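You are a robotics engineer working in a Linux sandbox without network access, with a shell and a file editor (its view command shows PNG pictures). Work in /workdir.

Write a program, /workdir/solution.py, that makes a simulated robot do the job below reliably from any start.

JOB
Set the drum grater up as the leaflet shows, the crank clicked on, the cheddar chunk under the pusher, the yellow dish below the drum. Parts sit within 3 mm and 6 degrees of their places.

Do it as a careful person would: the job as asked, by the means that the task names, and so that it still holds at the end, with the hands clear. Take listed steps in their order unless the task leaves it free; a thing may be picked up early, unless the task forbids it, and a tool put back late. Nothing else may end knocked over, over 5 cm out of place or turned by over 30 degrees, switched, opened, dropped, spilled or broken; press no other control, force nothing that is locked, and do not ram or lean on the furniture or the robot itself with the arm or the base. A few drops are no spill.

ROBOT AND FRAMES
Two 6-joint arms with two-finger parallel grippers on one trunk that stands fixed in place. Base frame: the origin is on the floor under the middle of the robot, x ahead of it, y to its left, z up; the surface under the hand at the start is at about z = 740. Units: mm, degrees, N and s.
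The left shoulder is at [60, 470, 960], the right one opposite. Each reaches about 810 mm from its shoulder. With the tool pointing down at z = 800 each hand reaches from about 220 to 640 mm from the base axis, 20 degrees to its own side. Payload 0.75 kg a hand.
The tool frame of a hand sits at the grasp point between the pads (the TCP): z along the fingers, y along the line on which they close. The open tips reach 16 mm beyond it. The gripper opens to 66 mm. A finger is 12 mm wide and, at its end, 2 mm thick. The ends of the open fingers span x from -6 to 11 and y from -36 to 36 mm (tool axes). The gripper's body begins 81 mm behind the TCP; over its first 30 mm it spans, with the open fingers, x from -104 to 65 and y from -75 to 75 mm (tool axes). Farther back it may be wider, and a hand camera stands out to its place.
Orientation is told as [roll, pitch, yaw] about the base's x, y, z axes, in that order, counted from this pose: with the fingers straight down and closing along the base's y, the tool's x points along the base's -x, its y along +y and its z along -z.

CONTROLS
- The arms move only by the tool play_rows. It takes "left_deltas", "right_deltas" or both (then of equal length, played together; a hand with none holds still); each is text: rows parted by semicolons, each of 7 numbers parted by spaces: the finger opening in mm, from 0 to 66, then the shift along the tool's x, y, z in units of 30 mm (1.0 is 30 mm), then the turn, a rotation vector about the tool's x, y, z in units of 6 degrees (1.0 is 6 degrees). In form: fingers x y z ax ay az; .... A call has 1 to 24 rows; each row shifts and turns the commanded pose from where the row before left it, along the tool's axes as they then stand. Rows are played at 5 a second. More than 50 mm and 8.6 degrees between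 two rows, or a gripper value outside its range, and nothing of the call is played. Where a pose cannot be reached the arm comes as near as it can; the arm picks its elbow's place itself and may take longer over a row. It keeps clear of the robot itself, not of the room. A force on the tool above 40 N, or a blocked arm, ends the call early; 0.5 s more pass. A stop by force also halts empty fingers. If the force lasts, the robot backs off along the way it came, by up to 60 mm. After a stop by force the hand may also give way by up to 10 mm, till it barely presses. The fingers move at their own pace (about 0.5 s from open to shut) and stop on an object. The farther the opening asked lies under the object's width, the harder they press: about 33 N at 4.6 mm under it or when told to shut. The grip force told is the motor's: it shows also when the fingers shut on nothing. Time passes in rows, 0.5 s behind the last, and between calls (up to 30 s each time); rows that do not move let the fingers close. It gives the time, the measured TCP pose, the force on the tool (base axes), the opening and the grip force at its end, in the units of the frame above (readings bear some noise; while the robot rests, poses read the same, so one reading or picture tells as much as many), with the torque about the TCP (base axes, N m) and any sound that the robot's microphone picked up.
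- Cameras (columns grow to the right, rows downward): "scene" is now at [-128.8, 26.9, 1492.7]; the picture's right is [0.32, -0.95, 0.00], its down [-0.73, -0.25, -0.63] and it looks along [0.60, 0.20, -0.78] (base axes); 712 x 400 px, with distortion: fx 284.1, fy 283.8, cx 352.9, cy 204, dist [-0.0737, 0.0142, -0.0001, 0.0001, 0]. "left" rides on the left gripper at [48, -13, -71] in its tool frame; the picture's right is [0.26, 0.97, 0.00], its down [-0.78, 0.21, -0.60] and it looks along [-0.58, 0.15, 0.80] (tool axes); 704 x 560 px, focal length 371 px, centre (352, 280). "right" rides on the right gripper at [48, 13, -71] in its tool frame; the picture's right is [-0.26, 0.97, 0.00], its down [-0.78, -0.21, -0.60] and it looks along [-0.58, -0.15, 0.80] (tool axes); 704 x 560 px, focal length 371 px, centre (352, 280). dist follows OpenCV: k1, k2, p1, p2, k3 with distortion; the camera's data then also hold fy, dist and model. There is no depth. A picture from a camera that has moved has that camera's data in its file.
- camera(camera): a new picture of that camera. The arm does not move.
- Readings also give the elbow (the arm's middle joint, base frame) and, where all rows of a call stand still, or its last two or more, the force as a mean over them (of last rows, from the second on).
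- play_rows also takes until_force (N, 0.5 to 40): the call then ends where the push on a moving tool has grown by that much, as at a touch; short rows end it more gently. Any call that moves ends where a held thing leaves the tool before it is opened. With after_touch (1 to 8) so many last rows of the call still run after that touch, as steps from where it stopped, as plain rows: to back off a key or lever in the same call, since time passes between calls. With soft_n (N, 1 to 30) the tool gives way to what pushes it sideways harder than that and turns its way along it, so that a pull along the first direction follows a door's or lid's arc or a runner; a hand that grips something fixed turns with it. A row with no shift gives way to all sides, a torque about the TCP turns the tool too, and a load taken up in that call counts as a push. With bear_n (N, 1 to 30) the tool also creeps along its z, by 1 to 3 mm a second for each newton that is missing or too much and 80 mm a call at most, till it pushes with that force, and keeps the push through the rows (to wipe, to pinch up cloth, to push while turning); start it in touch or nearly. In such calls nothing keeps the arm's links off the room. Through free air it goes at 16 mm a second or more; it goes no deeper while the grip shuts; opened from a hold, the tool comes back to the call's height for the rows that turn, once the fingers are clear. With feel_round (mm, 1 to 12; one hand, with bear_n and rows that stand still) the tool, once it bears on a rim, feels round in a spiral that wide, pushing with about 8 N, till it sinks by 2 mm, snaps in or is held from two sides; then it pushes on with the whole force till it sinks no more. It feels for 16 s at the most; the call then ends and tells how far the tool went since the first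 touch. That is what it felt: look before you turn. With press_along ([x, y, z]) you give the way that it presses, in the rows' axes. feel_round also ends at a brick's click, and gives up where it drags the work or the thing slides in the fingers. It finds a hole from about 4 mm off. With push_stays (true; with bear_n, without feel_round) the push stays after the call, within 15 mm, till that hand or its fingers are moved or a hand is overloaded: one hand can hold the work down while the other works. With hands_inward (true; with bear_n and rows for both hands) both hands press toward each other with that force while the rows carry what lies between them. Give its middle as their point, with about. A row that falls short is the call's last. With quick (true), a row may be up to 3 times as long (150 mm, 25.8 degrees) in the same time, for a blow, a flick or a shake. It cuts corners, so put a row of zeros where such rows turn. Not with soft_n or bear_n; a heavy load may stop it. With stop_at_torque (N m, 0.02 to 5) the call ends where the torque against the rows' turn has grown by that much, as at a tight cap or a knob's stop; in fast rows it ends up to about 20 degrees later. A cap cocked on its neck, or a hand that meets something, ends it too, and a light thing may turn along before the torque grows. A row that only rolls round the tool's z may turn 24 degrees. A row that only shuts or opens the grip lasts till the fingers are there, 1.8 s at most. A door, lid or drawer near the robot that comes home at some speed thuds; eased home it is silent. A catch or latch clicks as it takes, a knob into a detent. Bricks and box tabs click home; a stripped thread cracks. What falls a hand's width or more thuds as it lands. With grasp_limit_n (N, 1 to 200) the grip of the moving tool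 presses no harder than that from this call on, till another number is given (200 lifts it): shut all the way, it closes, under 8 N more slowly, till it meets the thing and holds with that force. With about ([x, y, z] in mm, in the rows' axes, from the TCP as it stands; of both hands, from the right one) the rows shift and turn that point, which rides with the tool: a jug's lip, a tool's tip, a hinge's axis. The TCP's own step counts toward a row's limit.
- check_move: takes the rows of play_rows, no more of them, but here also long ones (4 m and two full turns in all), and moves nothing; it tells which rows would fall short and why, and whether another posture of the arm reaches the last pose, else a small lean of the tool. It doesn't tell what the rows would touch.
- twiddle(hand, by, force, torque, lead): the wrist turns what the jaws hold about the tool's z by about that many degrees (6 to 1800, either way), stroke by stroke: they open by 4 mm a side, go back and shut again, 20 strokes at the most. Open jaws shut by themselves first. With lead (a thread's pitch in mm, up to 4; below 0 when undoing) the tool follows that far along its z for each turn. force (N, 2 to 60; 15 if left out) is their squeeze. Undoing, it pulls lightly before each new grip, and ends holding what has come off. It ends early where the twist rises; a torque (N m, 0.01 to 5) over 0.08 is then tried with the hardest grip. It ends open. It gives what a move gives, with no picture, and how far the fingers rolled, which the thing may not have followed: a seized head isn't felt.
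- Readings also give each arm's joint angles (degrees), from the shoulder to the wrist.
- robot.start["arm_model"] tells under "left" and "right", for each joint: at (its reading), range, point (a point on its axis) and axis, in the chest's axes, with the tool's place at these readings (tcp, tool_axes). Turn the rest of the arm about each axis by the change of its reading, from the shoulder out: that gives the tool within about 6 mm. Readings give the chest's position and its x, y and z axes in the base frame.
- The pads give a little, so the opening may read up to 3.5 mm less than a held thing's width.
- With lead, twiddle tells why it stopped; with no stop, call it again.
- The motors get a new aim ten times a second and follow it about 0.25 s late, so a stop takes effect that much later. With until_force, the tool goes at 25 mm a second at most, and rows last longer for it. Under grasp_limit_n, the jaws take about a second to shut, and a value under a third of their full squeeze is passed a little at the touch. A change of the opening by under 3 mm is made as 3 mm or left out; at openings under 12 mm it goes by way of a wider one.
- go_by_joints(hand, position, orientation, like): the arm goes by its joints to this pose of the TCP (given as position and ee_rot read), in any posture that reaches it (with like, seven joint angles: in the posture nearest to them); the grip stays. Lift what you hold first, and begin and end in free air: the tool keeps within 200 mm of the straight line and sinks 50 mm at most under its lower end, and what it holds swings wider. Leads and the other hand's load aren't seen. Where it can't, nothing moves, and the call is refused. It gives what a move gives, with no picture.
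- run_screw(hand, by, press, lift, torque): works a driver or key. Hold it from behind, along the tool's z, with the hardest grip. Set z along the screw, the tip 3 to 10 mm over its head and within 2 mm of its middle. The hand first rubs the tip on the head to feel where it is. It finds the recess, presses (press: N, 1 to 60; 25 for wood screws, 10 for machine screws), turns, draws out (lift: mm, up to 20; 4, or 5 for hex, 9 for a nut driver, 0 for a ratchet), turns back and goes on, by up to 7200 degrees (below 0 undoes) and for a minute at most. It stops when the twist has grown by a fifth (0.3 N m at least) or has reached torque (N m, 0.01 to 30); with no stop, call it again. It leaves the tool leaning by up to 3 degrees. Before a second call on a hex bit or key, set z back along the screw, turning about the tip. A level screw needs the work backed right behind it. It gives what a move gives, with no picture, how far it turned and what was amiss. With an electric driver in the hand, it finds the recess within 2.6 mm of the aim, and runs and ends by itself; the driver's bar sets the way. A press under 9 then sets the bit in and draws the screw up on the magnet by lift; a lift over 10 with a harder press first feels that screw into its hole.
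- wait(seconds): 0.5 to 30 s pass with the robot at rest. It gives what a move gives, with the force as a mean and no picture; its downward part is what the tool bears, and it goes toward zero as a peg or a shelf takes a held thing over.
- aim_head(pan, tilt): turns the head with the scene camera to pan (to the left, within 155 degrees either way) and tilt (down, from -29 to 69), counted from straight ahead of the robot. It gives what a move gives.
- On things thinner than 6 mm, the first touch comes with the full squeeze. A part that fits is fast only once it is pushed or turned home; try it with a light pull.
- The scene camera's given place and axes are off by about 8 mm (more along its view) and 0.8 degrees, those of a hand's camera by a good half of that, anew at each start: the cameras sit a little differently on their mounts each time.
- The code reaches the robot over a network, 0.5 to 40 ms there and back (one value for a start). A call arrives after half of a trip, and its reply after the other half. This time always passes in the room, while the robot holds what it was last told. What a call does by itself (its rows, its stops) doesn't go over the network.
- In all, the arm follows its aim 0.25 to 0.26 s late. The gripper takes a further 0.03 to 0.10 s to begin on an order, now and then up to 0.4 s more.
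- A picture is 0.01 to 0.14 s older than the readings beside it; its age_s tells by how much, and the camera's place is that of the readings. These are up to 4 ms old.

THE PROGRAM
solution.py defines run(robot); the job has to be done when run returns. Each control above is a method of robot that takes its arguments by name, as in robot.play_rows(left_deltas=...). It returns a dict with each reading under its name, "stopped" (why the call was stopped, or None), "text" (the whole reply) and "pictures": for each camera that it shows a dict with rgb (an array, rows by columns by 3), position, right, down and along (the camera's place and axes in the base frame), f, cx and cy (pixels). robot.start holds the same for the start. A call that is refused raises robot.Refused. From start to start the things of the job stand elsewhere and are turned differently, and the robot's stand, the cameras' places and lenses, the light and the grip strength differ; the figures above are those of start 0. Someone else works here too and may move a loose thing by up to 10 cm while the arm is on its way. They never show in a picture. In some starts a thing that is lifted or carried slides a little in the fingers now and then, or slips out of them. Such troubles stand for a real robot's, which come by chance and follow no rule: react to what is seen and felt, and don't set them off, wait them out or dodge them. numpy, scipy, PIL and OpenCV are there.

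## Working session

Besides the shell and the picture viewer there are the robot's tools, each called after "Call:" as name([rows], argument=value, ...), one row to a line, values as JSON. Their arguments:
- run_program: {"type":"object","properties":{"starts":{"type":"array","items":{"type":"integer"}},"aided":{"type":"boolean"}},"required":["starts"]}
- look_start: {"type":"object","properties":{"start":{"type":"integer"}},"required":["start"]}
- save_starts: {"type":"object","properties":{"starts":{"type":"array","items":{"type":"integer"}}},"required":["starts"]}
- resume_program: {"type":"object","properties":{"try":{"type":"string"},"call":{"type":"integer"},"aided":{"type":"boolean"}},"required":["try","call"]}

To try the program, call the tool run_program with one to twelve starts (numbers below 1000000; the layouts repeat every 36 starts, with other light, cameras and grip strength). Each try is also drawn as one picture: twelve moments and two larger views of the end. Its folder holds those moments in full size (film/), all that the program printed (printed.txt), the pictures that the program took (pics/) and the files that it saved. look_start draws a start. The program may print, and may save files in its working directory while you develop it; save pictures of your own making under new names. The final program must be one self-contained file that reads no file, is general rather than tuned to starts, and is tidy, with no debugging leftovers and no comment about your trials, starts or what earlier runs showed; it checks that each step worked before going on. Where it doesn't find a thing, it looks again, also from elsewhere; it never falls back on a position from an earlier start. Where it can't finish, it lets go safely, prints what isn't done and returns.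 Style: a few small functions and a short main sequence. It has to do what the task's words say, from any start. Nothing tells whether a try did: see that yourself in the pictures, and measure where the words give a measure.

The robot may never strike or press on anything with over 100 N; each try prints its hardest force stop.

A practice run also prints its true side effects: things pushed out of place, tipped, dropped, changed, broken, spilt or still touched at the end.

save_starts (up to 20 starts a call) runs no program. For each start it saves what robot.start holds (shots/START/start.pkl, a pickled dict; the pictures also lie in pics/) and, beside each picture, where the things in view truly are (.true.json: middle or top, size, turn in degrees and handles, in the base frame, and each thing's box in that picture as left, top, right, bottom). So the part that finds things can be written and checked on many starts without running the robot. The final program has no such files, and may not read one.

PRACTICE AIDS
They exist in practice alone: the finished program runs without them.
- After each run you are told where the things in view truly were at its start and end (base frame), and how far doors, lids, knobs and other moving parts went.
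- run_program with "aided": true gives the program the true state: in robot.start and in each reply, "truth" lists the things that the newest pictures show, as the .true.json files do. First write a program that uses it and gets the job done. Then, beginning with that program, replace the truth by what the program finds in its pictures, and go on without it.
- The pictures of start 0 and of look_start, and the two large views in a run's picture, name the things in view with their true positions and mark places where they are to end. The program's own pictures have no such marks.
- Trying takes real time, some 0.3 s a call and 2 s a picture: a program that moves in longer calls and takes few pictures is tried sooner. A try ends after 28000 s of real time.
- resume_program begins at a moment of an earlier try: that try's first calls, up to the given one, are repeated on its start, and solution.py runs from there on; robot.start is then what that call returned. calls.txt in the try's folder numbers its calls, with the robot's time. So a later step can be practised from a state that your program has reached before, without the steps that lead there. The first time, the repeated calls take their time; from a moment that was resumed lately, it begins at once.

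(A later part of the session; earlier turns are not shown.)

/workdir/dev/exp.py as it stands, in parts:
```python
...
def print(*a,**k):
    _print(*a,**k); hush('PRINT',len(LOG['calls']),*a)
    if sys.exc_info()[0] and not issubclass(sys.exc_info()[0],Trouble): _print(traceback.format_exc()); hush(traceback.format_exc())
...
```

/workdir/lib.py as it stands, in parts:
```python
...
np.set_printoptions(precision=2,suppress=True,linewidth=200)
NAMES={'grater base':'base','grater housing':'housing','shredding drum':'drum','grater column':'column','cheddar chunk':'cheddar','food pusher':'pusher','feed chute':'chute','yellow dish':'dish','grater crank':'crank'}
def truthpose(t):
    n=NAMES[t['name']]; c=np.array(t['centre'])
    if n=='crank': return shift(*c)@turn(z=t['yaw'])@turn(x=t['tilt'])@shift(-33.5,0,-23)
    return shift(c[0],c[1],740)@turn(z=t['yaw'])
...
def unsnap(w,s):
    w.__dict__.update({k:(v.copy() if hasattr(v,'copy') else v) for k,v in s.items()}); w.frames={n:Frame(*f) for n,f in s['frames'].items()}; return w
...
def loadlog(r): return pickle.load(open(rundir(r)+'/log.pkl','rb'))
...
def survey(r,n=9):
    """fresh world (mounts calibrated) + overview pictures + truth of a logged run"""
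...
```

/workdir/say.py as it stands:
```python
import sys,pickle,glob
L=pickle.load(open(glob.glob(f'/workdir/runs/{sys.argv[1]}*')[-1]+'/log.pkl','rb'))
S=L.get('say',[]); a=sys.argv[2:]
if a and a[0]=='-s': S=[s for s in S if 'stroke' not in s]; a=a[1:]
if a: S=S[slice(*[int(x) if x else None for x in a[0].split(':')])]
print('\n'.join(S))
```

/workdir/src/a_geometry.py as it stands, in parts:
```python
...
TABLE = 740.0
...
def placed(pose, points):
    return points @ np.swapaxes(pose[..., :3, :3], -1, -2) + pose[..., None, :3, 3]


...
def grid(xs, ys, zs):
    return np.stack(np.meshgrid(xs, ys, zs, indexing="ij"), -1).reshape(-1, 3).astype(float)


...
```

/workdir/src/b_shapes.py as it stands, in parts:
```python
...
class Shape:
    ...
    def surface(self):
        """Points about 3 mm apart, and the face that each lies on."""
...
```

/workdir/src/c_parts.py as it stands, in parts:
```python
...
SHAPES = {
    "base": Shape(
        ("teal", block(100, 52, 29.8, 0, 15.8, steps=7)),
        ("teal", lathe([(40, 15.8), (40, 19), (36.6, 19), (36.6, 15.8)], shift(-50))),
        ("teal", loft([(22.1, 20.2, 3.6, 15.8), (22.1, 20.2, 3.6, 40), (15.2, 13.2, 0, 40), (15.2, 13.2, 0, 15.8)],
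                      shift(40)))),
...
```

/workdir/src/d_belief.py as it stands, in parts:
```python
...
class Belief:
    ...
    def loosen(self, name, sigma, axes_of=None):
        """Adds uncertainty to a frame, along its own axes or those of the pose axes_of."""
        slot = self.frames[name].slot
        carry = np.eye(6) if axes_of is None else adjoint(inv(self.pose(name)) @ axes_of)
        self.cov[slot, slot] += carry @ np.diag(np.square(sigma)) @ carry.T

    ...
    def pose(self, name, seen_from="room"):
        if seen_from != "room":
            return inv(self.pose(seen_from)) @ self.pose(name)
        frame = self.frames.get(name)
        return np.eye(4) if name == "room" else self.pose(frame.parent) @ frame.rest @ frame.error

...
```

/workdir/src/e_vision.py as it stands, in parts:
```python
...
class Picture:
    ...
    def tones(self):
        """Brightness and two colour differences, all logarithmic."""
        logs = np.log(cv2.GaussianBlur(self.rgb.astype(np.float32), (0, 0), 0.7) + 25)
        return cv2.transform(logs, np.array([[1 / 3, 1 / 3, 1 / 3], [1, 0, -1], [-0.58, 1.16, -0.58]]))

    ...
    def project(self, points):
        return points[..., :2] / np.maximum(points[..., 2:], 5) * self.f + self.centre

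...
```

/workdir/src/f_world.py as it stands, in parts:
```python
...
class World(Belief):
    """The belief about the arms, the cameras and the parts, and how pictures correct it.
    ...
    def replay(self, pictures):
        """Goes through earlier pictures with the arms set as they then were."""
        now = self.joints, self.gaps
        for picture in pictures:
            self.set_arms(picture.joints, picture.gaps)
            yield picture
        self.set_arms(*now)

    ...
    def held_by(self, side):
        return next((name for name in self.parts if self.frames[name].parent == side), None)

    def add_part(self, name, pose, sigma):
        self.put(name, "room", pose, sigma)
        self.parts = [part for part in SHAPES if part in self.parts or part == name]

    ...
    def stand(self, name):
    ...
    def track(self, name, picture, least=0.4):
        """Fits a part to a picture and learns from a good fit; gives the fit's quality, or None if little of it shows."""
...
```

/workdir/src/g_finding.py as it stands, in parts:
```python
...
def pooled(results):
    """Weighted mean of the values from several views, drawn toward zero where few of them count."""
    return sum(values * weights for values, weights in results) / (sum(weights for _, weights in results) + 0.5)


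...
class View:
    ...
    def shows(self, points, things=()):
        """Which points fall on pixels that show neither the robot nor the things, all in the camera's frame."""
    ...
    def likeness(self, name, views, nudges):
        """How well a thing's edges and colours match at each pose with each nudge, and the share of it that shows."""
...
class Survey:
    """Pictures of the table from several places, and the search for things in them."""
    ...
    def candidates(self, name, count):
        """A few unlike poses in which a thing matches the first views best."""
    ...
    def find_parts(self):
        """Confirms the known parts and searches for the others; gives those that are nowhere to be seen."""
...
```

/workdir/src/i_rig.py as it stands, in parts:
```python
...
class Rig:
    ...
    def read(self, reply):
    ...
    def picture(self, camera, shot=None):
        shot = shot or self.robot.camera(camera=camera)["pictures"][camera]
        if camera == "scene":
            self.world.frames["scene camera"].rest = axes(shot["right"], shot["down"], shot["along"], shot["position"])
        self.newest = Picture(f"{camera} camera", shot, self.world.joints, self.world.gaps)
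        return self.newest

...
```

View /workdir/runs/030_start117/film.png

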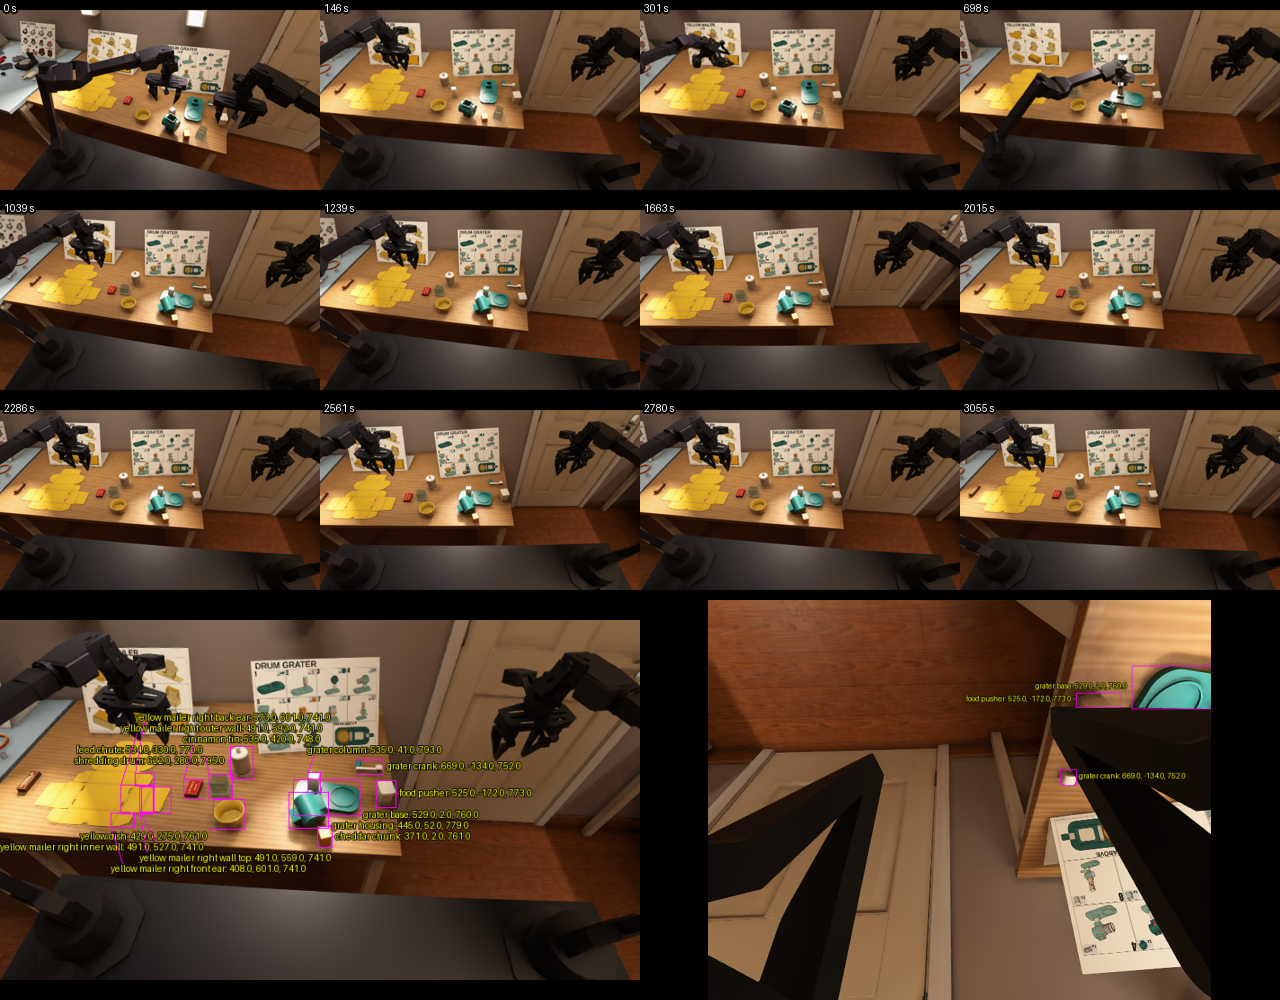

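```bash
cd /workdir && cat > drops.py <<'E'
from lib import *
for r in sorted(glob.glob('/workdir/runs/0*')):
    if r.split('/')[-1]<sys.argv[1]: continue
    try: L=loadlog(r)
    except Exception: continue
    C={n:(name,kw,x) for n,name,kw,x in L['calls']}
    for n,(name,kw,x) in C.items():
        if 'left the tool' in (x.get('stopped') or ''):
            side='left' if 'left hand' in x['stopped'] else 'right'
            p=[p for p in L['pics'] if p['n']<n][-1]; w=unsnap(World(),p['world']); held=w.held_by(side)
            m=n
            while m>0 and not (m in C and 'grasp_limit_n' in C[m][1]): m-=1
            if m==0: continue
            after=[k for k in L['marks'] if k['n']>n and k['label']=='survey']
            print(r.split('/')[-1],n,side,held,x['stopped'][11:17],'dt',round(x['t']-C[m][2]['t'],1),'calls since grip',n-m,'grip',C[m][2][side+'_grip_force'],'at',np.round(x[side+'_position']),'gap',x[side+'_finger_gap'],[l for l in x['text'].split('\n') if 'heard' in l], 'lands',[(n2,unsnap(World(),after[0]['world']).pose(n2)[:3,2:].T.round(1).tolist()) for n2 in [held] if held and after])
E
OMP_NUM_THREADS=1 python3 drops.py 027 | cut -c1-260; for r in 030_start118 030_start112; do python3 say.py $r -s | grep -E -B3 'PRINT' | grep -v ^parts | cut -c1-140;  python3 say.py $r -s | grep -E 'hangs|turned|DRAWN|haul|drag'; done
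```

```text
028_start73 414 left dish row 13 dt 6.1 calls since grip 3 grip 31.6 at [443. 200. 888.] gap 0.0 [] lands [('dish', [[-0.0, -0.0, 1.0], [469.5, 223.7, 740.1]])]
029_start76 169 right None row 6  dt 2.0 calls since grip 1 grip 33.0 at [497. -79. 798.] gap 0.0 [] lands []
030_start110 167 left housing row 17 dt 6.8 calls since grip 3 grip 33.7 at [509. 258. 879.] gap 0.0 [] lands [('housing', [[0.8, 0.5, 0.3], [518.0, 339.2, 758.3]])]
030_start110 430 right cheddar row 5  dt 5.1 calls since grip 3 grip 6.1 at [ 451. -111.  885.] gap 0.0 [] lands [('cheddar', [[0.0, -0.0, 1.0], [456.6, -156.9, 740.0]])]
030_start112 286 left None row 7  dt 2.4 calls since grip 1 grip 3.4 at [335. 229. 816.] gap 15.5 [] lands []
030_start117 54 right None row 4  dt 2.9 calls since grip 2 grip 27.9 at [504.  10. 772.] gap 0.0 [] lands []
030_start117 90 right None row 4  dt 1.8 calls since grip 1 grip 28.4 at [500.   1. 772.] gap 0.0 [] lands []
030_start117 128 right None row 4  dt 5.8 calls since grip 4 grip 28.6 at [490. -20. 776.] gap 0.0 [] lands []
030_start117 167 right None row 3  dt 5.5 calls since grip 4 grip 27.8 at [505. -26. 776.] gap 0.0 [] lands []
030_start117 295 left housing row 5  dt 4.4 calls since grip 3 grip 27.9 at [394. 100. 920.] gap 0.0 [] lands []
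030_start118 202 left None row 6  dt 2.0 calls since grip 1 grip 32.9 at [535. 218. 876.] gap 0.0 [] lands []
030_start118 293 right drum row 5  dt 4.6 calls since grip 3 grip 33.0 at [356.  53. 970.] gap 0.0 [] lands [('drum', [[0.0, -0.0, 1.0], [369.0, 45.1, 740.1]])]
PRINT 68 Looking again: cannot find the column.
--
  turn housing lead 42
plan housing left 0 tilt 30 29 w 41.6 sk 0 at 6.1 0.0 97.6 to [484.  55. 812.]
[202] TEXT stopped in row 6 (left hand): the held thing left the tool; the commanded pose is now the measured one stopped in row 6 (left han
PRINT 202 Looking again: stopped in row 6 (left hand): the held thing left the tool; the commanded pose is now the measured one.
--
plan drum right 388 tilt 45 47 w 55.6 sk 0 at -0.0 -2.8 75.1 to [ 412. -181.  768.]
 [292] hold drum True 54.8 q0.81 2.3 -0.0 -0.1 0.2 0.5 -0.2
[293] TEXT stopped in row 5 (right hand): the held thing left the tool; the commanded pose is now the measured one stopped in row 5 (right h
PRINT 293 Looking again: stopped in row 5 (right hand): the held thing left the tool; the commanded pose is now the measured one.
 [151] hauled 4.5 -1.1 -2.7 -0.1 -0.9 -0.1
dragged 6.1 11.2 0.0 -0.1 0.0 -11.1
[156 t=469] == dragged
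hangs -0.5
[275 t=562] == crank
plan cheddar left 0 tilt 29 29 w 38 sk 0 at -0.0 -6.1 37.6 to [322. -61. 894.]
[286] TEXT stopped in row 7 (left hand): the held thing left the tool; the commanded pose is now the measured one stopped in row 7 (left han
PRINT 286 Looking again: stopped in row 7 (left hand): the held thing left the tool; the commanded pose is now the measured one.
 [287] hold cheddar True 15.5 q0.65 -3.8 0.3 -0.9 0.4 4.0 -0.3
plan cheddar left 0 tilt 29 26 w 38 sk 0 at -0.3 -1.9 38.8 to [332. 234. 740.]
PRINT 288 Looking again: the cheddar slipped out.
--
plan dish left 10 tilt 37 46 w 4 sk 0 at 43.5 4.7 48.0 to [411. -63. 756.]
 [427] hold dish True 2.9 q0.70 -0.6 0.4 11.9 1.0 0.0 -1.1
[427 t=880] == fetched dish
PRINT 436 Looking again: cannot make out the dish.
turned by -5.4 now 0.2
[272 t=553] == turned
hangs 0.8
```

```bash
cd /workdir && python3 - <<'E'
import pickle
L=pickle.load(open('runs/030_start110/log.pkl','rb'))
for n,name,kw,r in L['calls']:
    if (70<=n<=88) and 'left_force' in r: print(n,r['left_position'],r['left_ee_rot'],r['left_force'],r['left_wrist_torque'],r['left_finger_gap'])
print()
for n,name,kw,r in L['calls']:
    if (372<=n<=394) and 'left_force' in r: print(n,len(kw.get('left_deltas','').split(';')),r['left_position'],r['left_force'],r['right_force'],r['left_finger_gap'],r['left_joint angles'],[l for l in r['text'].split('\n') if 'heard' in l])
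E
python3 say.py 030_start110 | awk '/fetched crank/,/== survey/' | grep -v ^parts | cut -c1-150;  python3 show.py 030_start110 66-96 - 300 4
```

```text
70 [534.4, 173.6, 778.9] [0.4, -31.1, 8.3] [-12.3, 18.4, 5.5] [0.2, 0.24, -0.13] 44.1
71 [535.4, 170.6, 778.8] [0.3, -31.3, 8.3] [-11.3, 20.8, 5.4] [-0.08, 0.18, -0.27] 44.1
72 [534.6, 159.4, 778.3] [0.0, -31.1, 7.8] [-6.8, 15.3, 3.0] [0.1, 0.09, -0.06] 44.1
73 [533.9, 149.7, 777.8] [-0.1, -31.2, 7.5] [-8.4, 17.2, 1.5] [0.12, 0.08, -0.15] 44.1
74 [533.9, 139.0, 777.3] [-0.1, -31.0, 7.3] [-11.5, 18.3, 2.4] [-0.06, -0.16, -0.2] 44.1
75 [534.0, 127.7, 777.0] [-0.1, -31.0, 7.0] [-11.9, 18.5, 0.2] [-0.17, -0.09, -0.32] 44.1
76 [534.5, 118.0, 777.1] [-0.1, -31.0, 6.9] [-12.3, 21.4, 1.3] [-0.38, -0.22, -0.29] 44.1
77 [535.7, 109.5, 777.0] [0.0, -31.0, 6.8] [-13.1, 20.2, 1.2] [-0.23, -0.11, -0.34] 44.1
78 [536.3, 101.8, 777.1] [0.1, -31.1, 6.9] [-12.0, 20.4, 1.5] [-0.1, -0.11, -0.2] 44.1
79 [536.5, 94.5, 776.9] [0.1, -31.1, 6.7] [-6.3, 14.8, 1.9] [0.4, 0.3, 0.07] 43.7
80 [536.5, 86.5, 777.2] [-0.2, -31.3, 6.7] [-11.5, 21.8, 1.2] [-0.27, -0.12, -0.35] 44.1
81 [537.1, 77.8, 777.4] [0.0, -31.4, 6.4] [-11.0, 22.8, 1.7] [-0.34, -0.21, -0.24] 44.1
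82 [536.8, 67.3, 777.1] [-0.1, -31.4, 6.2] [-10.8, 19.2, 1.6] [0.39, -0.23, 0.26] 44.1
83 [537.3, 57.6, 777.1] [-0.1, -31.3, 6.0] [-12.5, 23.3, 1.3] [-0.28, -0.1, -0.37] 44.1
84 [538.3, 52.9, 777.2] [0.0, -31.3, 6.0] [-15.5, 25.0, 3.8] [-0.2, -0.16, -0.34] 44.1
85 [538.0, 52.8, 777.2] [0.0, -31.4, 6.0] [2.8, -4.0, -0.7] [0.35, 0.18, 0.17] 43.7
86 [538.0, 52.8, 777.2] [0.0, -31.4, 6.0] [6.1, -8.3, -1.8] [0.45, 0.37, 0.11] 43.7
87 [538.3, 52.1, 777.5] [-0.3, -31.5, 6.1] [5.0, -6.2, -1.6] [0.11, 0.07, 0.0] 59.7
88 [511.5, 53.1, 827.6] [-0.8, -31.8, 6.7] [-5.6, 6.7, -1.2] [-0.07, -0.13, -0.01] 59.7

372 4 [540.8, 177.3, 862.9] [-0.9, 0.1, -1.4] [-6.6, -5.2, 0.4] 23.0 [12.3, 48.2, 0.0, 78.8, 77.6, 70.4, -124.6] []
373 4 [542.0, 176.7, 862.4] [3.2, 0.6, -1.1] [-5.6, -5.1, -0.3] 23.0 [12.3, 48.4, 0.0, 78.8, 78.3, 70.4, -125.3] []
374 4 [541.5, 178.6, 864.2] [0.2, 0.5, -0.8] [-5.2, -3.8, 0.5] 23.0 [12.0, 48.2, 0.0, 78.7, 77.8, 70.9, -124.7] []
375 7 [541.0, 173.2, 863.4] [-7.2, 1.5, 0.4] [-4.5, -3.5, 0.1] 23.0 [12.7, 48.3, 0.0, 78.5, 78.0, 70.1, -124.5] []
376 7 [542.0, 168.7, 862.5] [-2.3, 0.5, -0.5] [-5.1, -4.2, 0.6] 23.0 [13.2, 48.6, 0.0, 78.0, 77.9, 69.6, -123.9] []
377 7 [543.1, 164.7, 861.5] [-4.3, 0.6, -1.0] [-4.3, -3.1, -0.4] 23.0 [13.6, 49.1, 0.0, 77.2, 78.2, 69.5, -123.7] []
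378 7 [545.2, 162.7, 861.9] [0.3, 0.1, -2.1] [-2.5, -3.8, -0.7] 23.0 [13.8, 49.4, 0.0, 76.6, 78.5, 69.3, -123.3] []
379 23 [546.5, 161.0, 862.8] [-7.1, 1.9, -0.2] [-2.6, -0.9, -1.8] 23.0 [13.9, 49.7, 0.0, 75.6, 78.0, 69.6, -122.7] []
380 23 [548.0, 159.8, 862.7] [0.9, 0.8, -0.9] [2.9, 1.4, -1.0] 23.0 [14.0, 50.0, 0.0, 74.8, 77.4, 69.5, -122.3] []
381 23 [549.2, 159.5, 863.0] [-2.2, 3.1, -0.7] [10.5, 5.8, -2.6] 23.0 [14.0, 50.4, 0.0, 74.3, 77.6, 69.9, -122.1] []
383 5 [549.3, 159.5, 863.0] [-5.1, 6.9, -0.2] [-2.7, -8.0, -0.6] 23.0 [14.0, 50.4, 0.0, 74.2, 77.5, 69.9, -121.9] []
384 5 [549.5, 159.6, 863.1] [-5.5, 10.9, -0.2] [10.3, -1.0, -2.7] 23.0 [14.0, 50.4, 0.0, 74.2, 77.5, 69.9, -121.9] []
385 5 [549.5, 159.7, 863.1] [-0.3, 12.4, -0.4] [-3.2, -13.2, -1.0] 23.0 [13.9, 50.4, 0.0, 74.2, 77.5, 69.9, -121.9] []
386 5 [549.5, 159.7, 863.2] [-3.3, 17.5, 0.3] [-2.8, -17.1, -2.2] 23.0 [13.9, 50.4, 0.0, 74.2, 77.6, 69.9, -122.0] []
387 5 [549.7, 159.8, 863.4] [0.8, 18.4, -1.7] [5.7, -14.0, -3.3] 23.0 [13.9, 50.4, 0.0, 74.2, 77.7, 69.9, -122.1] []
388 5 [548.7, 158.5, 864.0] [-4.9, 1.4, 1.0] [-1.6, -0.6, -0.8] 23.0 [14.1, 50.3, 0.0, 74.3, 77.8, 69.9, -122.0] ['heard: snap']
390 1 [548.7, 158.7, 863.9] [-2.9, -0.2, -0.2] [0.8, 0.2, -5.0] 23.0 [14.0, 50.3, 0.0, 74.3, 77.8, 69.9, -122.1] []
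391 1 [548.7, 158.8, 863.9] [-4.2, 0.9, -0.2] [4.9, 3.8, -1.2] 23.0 [14.0, 50.3, 0.0, 74.3, 77.8, 70.0, -122.1] []
392 1 [548.7, 159.0, 863.8] [-3.0, 1.8, 1.1] [8.0, 2.1, 3.3] 23.0 [14.0, 50.4, 0.0, 74.2, 77.8, 70.0, -122.1] []
393 1 [548.7, 159.0, 863.7] [-2.7, 0.3, 1.4] [-5.2, -2.6, -2.5] 23.0 [14.0, 50.4, 0.0, 74.2, 77.8, 70.0, -122.1] []
[354 t=775] == fetched crank
 [359] lined -3.2 -0.6 20.6 -0.1 2.1 1.1 sd 0.4 0.4 0.3 0.5 0.3 1.7
guide drum right 0 tilt 62 sk 0
  [375] stroke 12.1 F0: 0.4 0.9 11.6 -0.0 0.0 0.2 | -7.2 1.5 0.4
  [376] stroke 6.6 F0: 1.5 0.9 7.6 -0.1 -0.2 0.3 | -2.3 0.5 -0.5
  [377] stroke 2.6 F0: 2.7 0.1 3.6 -0.1 -0.0 0.3 | -4.3 0.6 -1.0
  [378] stroke -1.0 F0: 2.1 0.3 3.6 -0.6 0.0 0.3 | 0.3 0.1 -2.1
  [379] stroke -1.0 F2.5: 0.9 0.4 2.1 -0.4 0.3 0.5 | -7.1 1.9 -0.2
  [380] stroke -1.0 F2.5: 0.6 0.2 2.5 -0.1 -0.2 -0.0 | 0.9 0.8 -0.9
  [381] stroke -1.0 F5: 1.3 -0.2 2.0 -0.4 0.6 0.2 | -2.2 3.1 -0.7
 [382] hold crank True 23.0 q0.97 -0.9 -0.1 1.0 -0.2 -3.7 -0.2
[388] TEXT stopped in row 5 (left hand): the arm was blocked; the commanded pose is now the measured one heard: snap|stopped in row 5 (left hand): the
PRINT 388 Looking again: stopped in row 5 (left hand): the arm was blocked; the commanded pose is now the measured one.
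 [389] hold drum True 54.6 q0.85 -0.7 0.1 -0.1 -0.1 1.2 0.1
 [394] hold crank True 23.0 q0.96 -0.7 -0.1 0.7 -0.1 -3.3 -0.3
  turn crank lead 1858
[419 t=922] == survey
```

View /workdir/v/a.png

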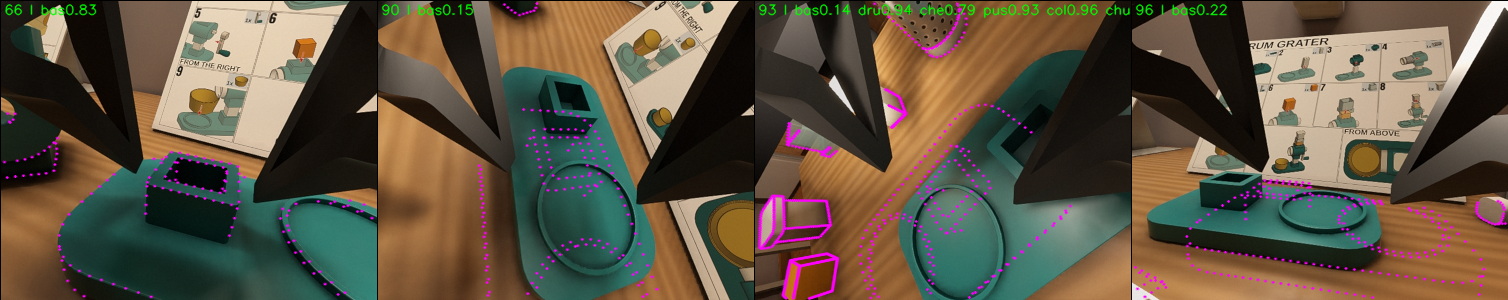

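```bash
cd /workdir && cat sv.py; python3 show.py 030_start118 3-23 - 330 4 raw
```

```text
from lib import *
for r in sys.argv[1:]:
    w,pics,th,L=survey(r)
    S=Survey(w,pics,20); t=time.time(); miss=S.find_parts(); dt=time.time()-t
    B=w.pose('base')@inv(truthpose(th['grater base'])); err={}; rank={}
    eyes=S.eyes()
    for n,t in th.items():
        if n in NAMES and n!='grater base':
            name=NAMES[n]; c=placed(B@truthpose(t),SHAPES[name].centre[None])[0]
            if name in w.parts: err[name[:3]]=round(float(norm(placed(w.pose(name),SHAPES[name].centre[None])[0]-c)))
            G=S.guesses(name,eyes); d=np.array([norm(placed(b[:1],SHAPES[name].centre[None])[0,0]-c) for b in G]); k=np.flatnonzero(d<22)%20; rank[name[:3]]=int(k.min()) if len(k) else -1
    print(r,'missing',miss,f'{dt:.0f}s','err',list(err.values()),'rank',rank,len(S.leaflets),flush=True)
```

View /workdir/v/a.png

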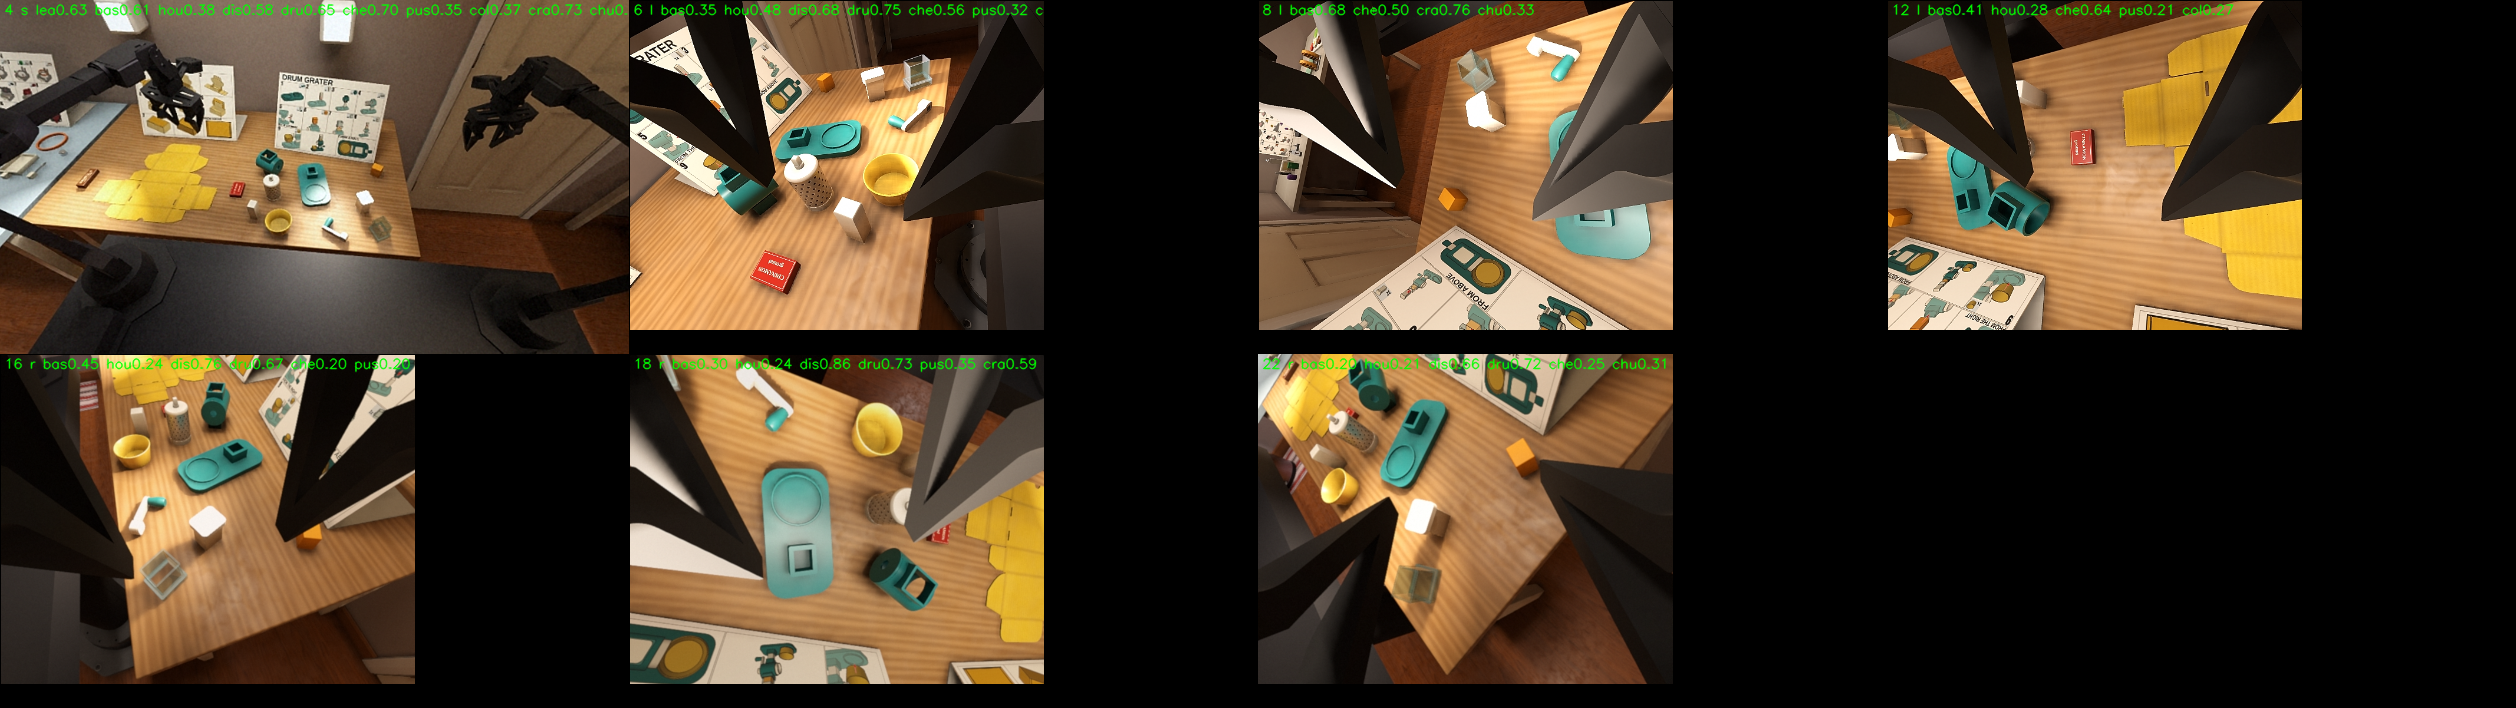

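```bash
cd /workdir && OMP_NUM_THREADS=1 python3 sv.py 030_start118 & cd /workdir; cat > t.py <<'E'
from lib import *
r='030_start118'; L=loadlog(r)
for k,p in enumerate(L['pics']):
    if p['n']<100: print(p['n'],p['camera'],' '.join(f'{q:.2f}' for kk,n,q,_ in L['tracks'] if kk==k and q is not None and n=='column'))
for m in L['marks'][:1]:
    w=unsnap(World(),m['world']); print(m['n'],{n:w.pose(n)[:3,3].round().tolist() for n in w.parts})
E
OMP_NUM_THREADS=1 python3 t.py; wait
```

```text
0 left 
0 right 
4 scene 0.47 0.35 0.43 0.45 0.37
6 left 0.22 0.31 0.27 0.27 0.49
8 left 
12 left 0.32 0.33 0.15 0.23 0.27
16 right 0.35 0.41 0.16 0.35 0.29
18 right 0.21
22 right 
26 scene 0.45 0.37 0.45 0.37 0.56
28 left 0.30 0.31
30 left 0.21 0.25 0.23 0.32 0.28
34 left 0.32 0.43 0.41 0.38 0.40
38 right 
40 right 
44 right 
48 scene 0.55 0.26 0.35 0.33 0.30
50 left 
52 left 0.33 0.39 0.34 0.41 0.40
56 left 0.37 0.39 0.34 0.28 0.42
60 right 
62 right 
66 right 
70 scene 0.39 0.39 0.61 0.35 0.33
72 left 0.36 0.34 0.45 0.49
74 left 0.34 0.29
78 left 0.33 0.40 0.41 0.33 0.41
82 right 0.30 0.22 0.35 0.20
84 right 0.22 0.23 0.27 0.28 0.22
88 right 0.41 0.24 0.25
92 scene 0.52 0.59 0.45 0.31 0.40
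94 left 
96 left 0.44 0.42 0.43
135 {'base': [494.0, 41.0, 740.0], 'housing': [542.0, 211.0, 740.0], 'dish': [305.0, 139.0, 740.0], 'drum': [431.0, 181.0, 740.0], 'crank': [270.0, -69.0, 752.0], 'cheddar': [572.0, -199.0, 740.0], 'pusher': [403.0, -138.0, 740.0], 'column': [339.0, 228.0, 740.0], 'chute': [310.0, -189.0, 740.0]}
030_start118 missing ['column'] 12s err [1, 1, 3, 2, 3, 0, 2] rank {'col': 7, 'hou': 0, 'dru': 0, 'che': 0, 'chu': 0, 'pus': 2, 'dis': 0, 'cra': 2} 2
```

```bash
cd /workdir && cat > t.py <<'E'
from lib import *
r='030_start118'
w,pics,th,L=survey(r)
S=Survey(w,pics,20); S.find_parts()
B=w.pose('base')@inv(truthpose(th['grater base'])); T=B@truthpose(th['grater column'])
eyes=S.eyes(); nud=grid(*[np.arange(-15,16,5)]*2,0)
def merit(P):
    res=[view.likeness('column',eye@P[None],np.zeros((1,3))) for view,eye in eyes]
    return pooled(res)[0,0],[(round(float(a[0,0]),2),round(float(b[0,0]),1)) for a,b in res]
print('true',T[:3,3],merit(T))
for P in S.candidates('column',None): print(P[:3,3],P[2,:3],merit(P))
t=deepcopy(w); t.add_part('column',T,[1]*6); t.loosen('column',[4,4,1,1,1,5]); t.stand('column'); print([t.track('column',p) for p in t.replay(pics)])
for view,eye in eyes:
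    c=placed(eye@T,SHAPES['column'].surface[0][:200]); ok=view.shows(c)
    if ok.sum()>50:
        px=view.picture.project(c[ok]); mid=placed(eye,grid(np.arange(340,640,10),np.arange(-170,360,10),TABLE)); wood=np.median(view.picture.read(view.picture.tones[None],0,view.picture.project(mid[view.shows(mid)])),0)
        print(np.percentile(view.picture.read(view.picture.tones[None],0,px)-wood,[20,50,80],axis=0).T.round(2).tolist(),view.picture.read(view.tints,5,px).mean())
E
OMP_NUM_THREADS=1 python3 t.py
```

```text
true [339.78 228.9  740.12] (np.float64(0.6979100369595849), [(0.82, 1.0), (0.89, 1.0), (0.0, 0.0), (0.77, 0.4), (0.74, 1.0), (0.29, 0.2), (0.74, 1.0)])
[685.5 207.  755. ] [-1.  0.  0.] (np.float64(0.703143589448952), [(0.96, 1.0), (0.76, 1.0), (0.0, 0.0), (0.81, 1.0), (0.63, 1.0), (0.7, 0.6), (0.0, 0.0)])
[671.   40.5 755. ] [-1.  0.  0.] (np.float64(0.7082334317137312), [(0.81, 1.0), (0.0, 0.0), (0.82, 0.5), (0.76, 1.0), (0.76, 0.5), (0.73, 1.0), (0.81, 0.9)])
[685.5 207.  753. ] [0. 1. 0.] (np.float64(0.6769245517557951), [(0.95, 1.0), (0.72, 1.0), (0.0, 0.0), (0.69, 1.0), (0.7, 1.0), (0.69, 0.7), (0.36, 0.0)])
[339. 229. 740.] [0. 0. 1.] (np.float64(0.6738499623835035), [(0.81, 1.0), (0.92, 1.0), (0.0, 0.0), (0.76, 0.4), (0.68, 1.0), (0.37, 0.2), (0.65, 1.0)])
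[659.   16.5 753. ] [0. 1. 0.] (np.float64(0.6744121849067454), [(0.79, 1.0), (0.73, 0.5), (0.8, 1.0), (0.79, 1.0), (0.0, 0.0), (0.67, 1.0), (0.62, 1.0)])
[np.float32(0.8296225), np.float32(0.80722433), None, np.float32(0.86879396), np.float32(0.70865154), np.float32(0.6194715), np.float32(0.758808)]
[[-0.48, -0.32, 0.25], [-0.32, -0.05, 0.04], [-0.05, -0.03, -0.02]] 0.28156635
[[-0.42, -0.13, 0.42], [-0.57, -0.13, 0.03], [-0.07, -0.06, -0.05]] 0.47452438
[[-0.31, -0.08, 0.05], [-0.27, -0.2, -0.06], [-0.06, -0.06, -0.05]] 0.4646456
[[-0.24, -0.04, 0.16], [-0.22, -0.08, 0.09], [-0.05, -0.03, -0.02]] 0.24086468
[[-0.33, -0.02, 0.18], [-0.28, -0.15, -0.02], [-0.05, -0.04, -0.02]] 0.30036092
```

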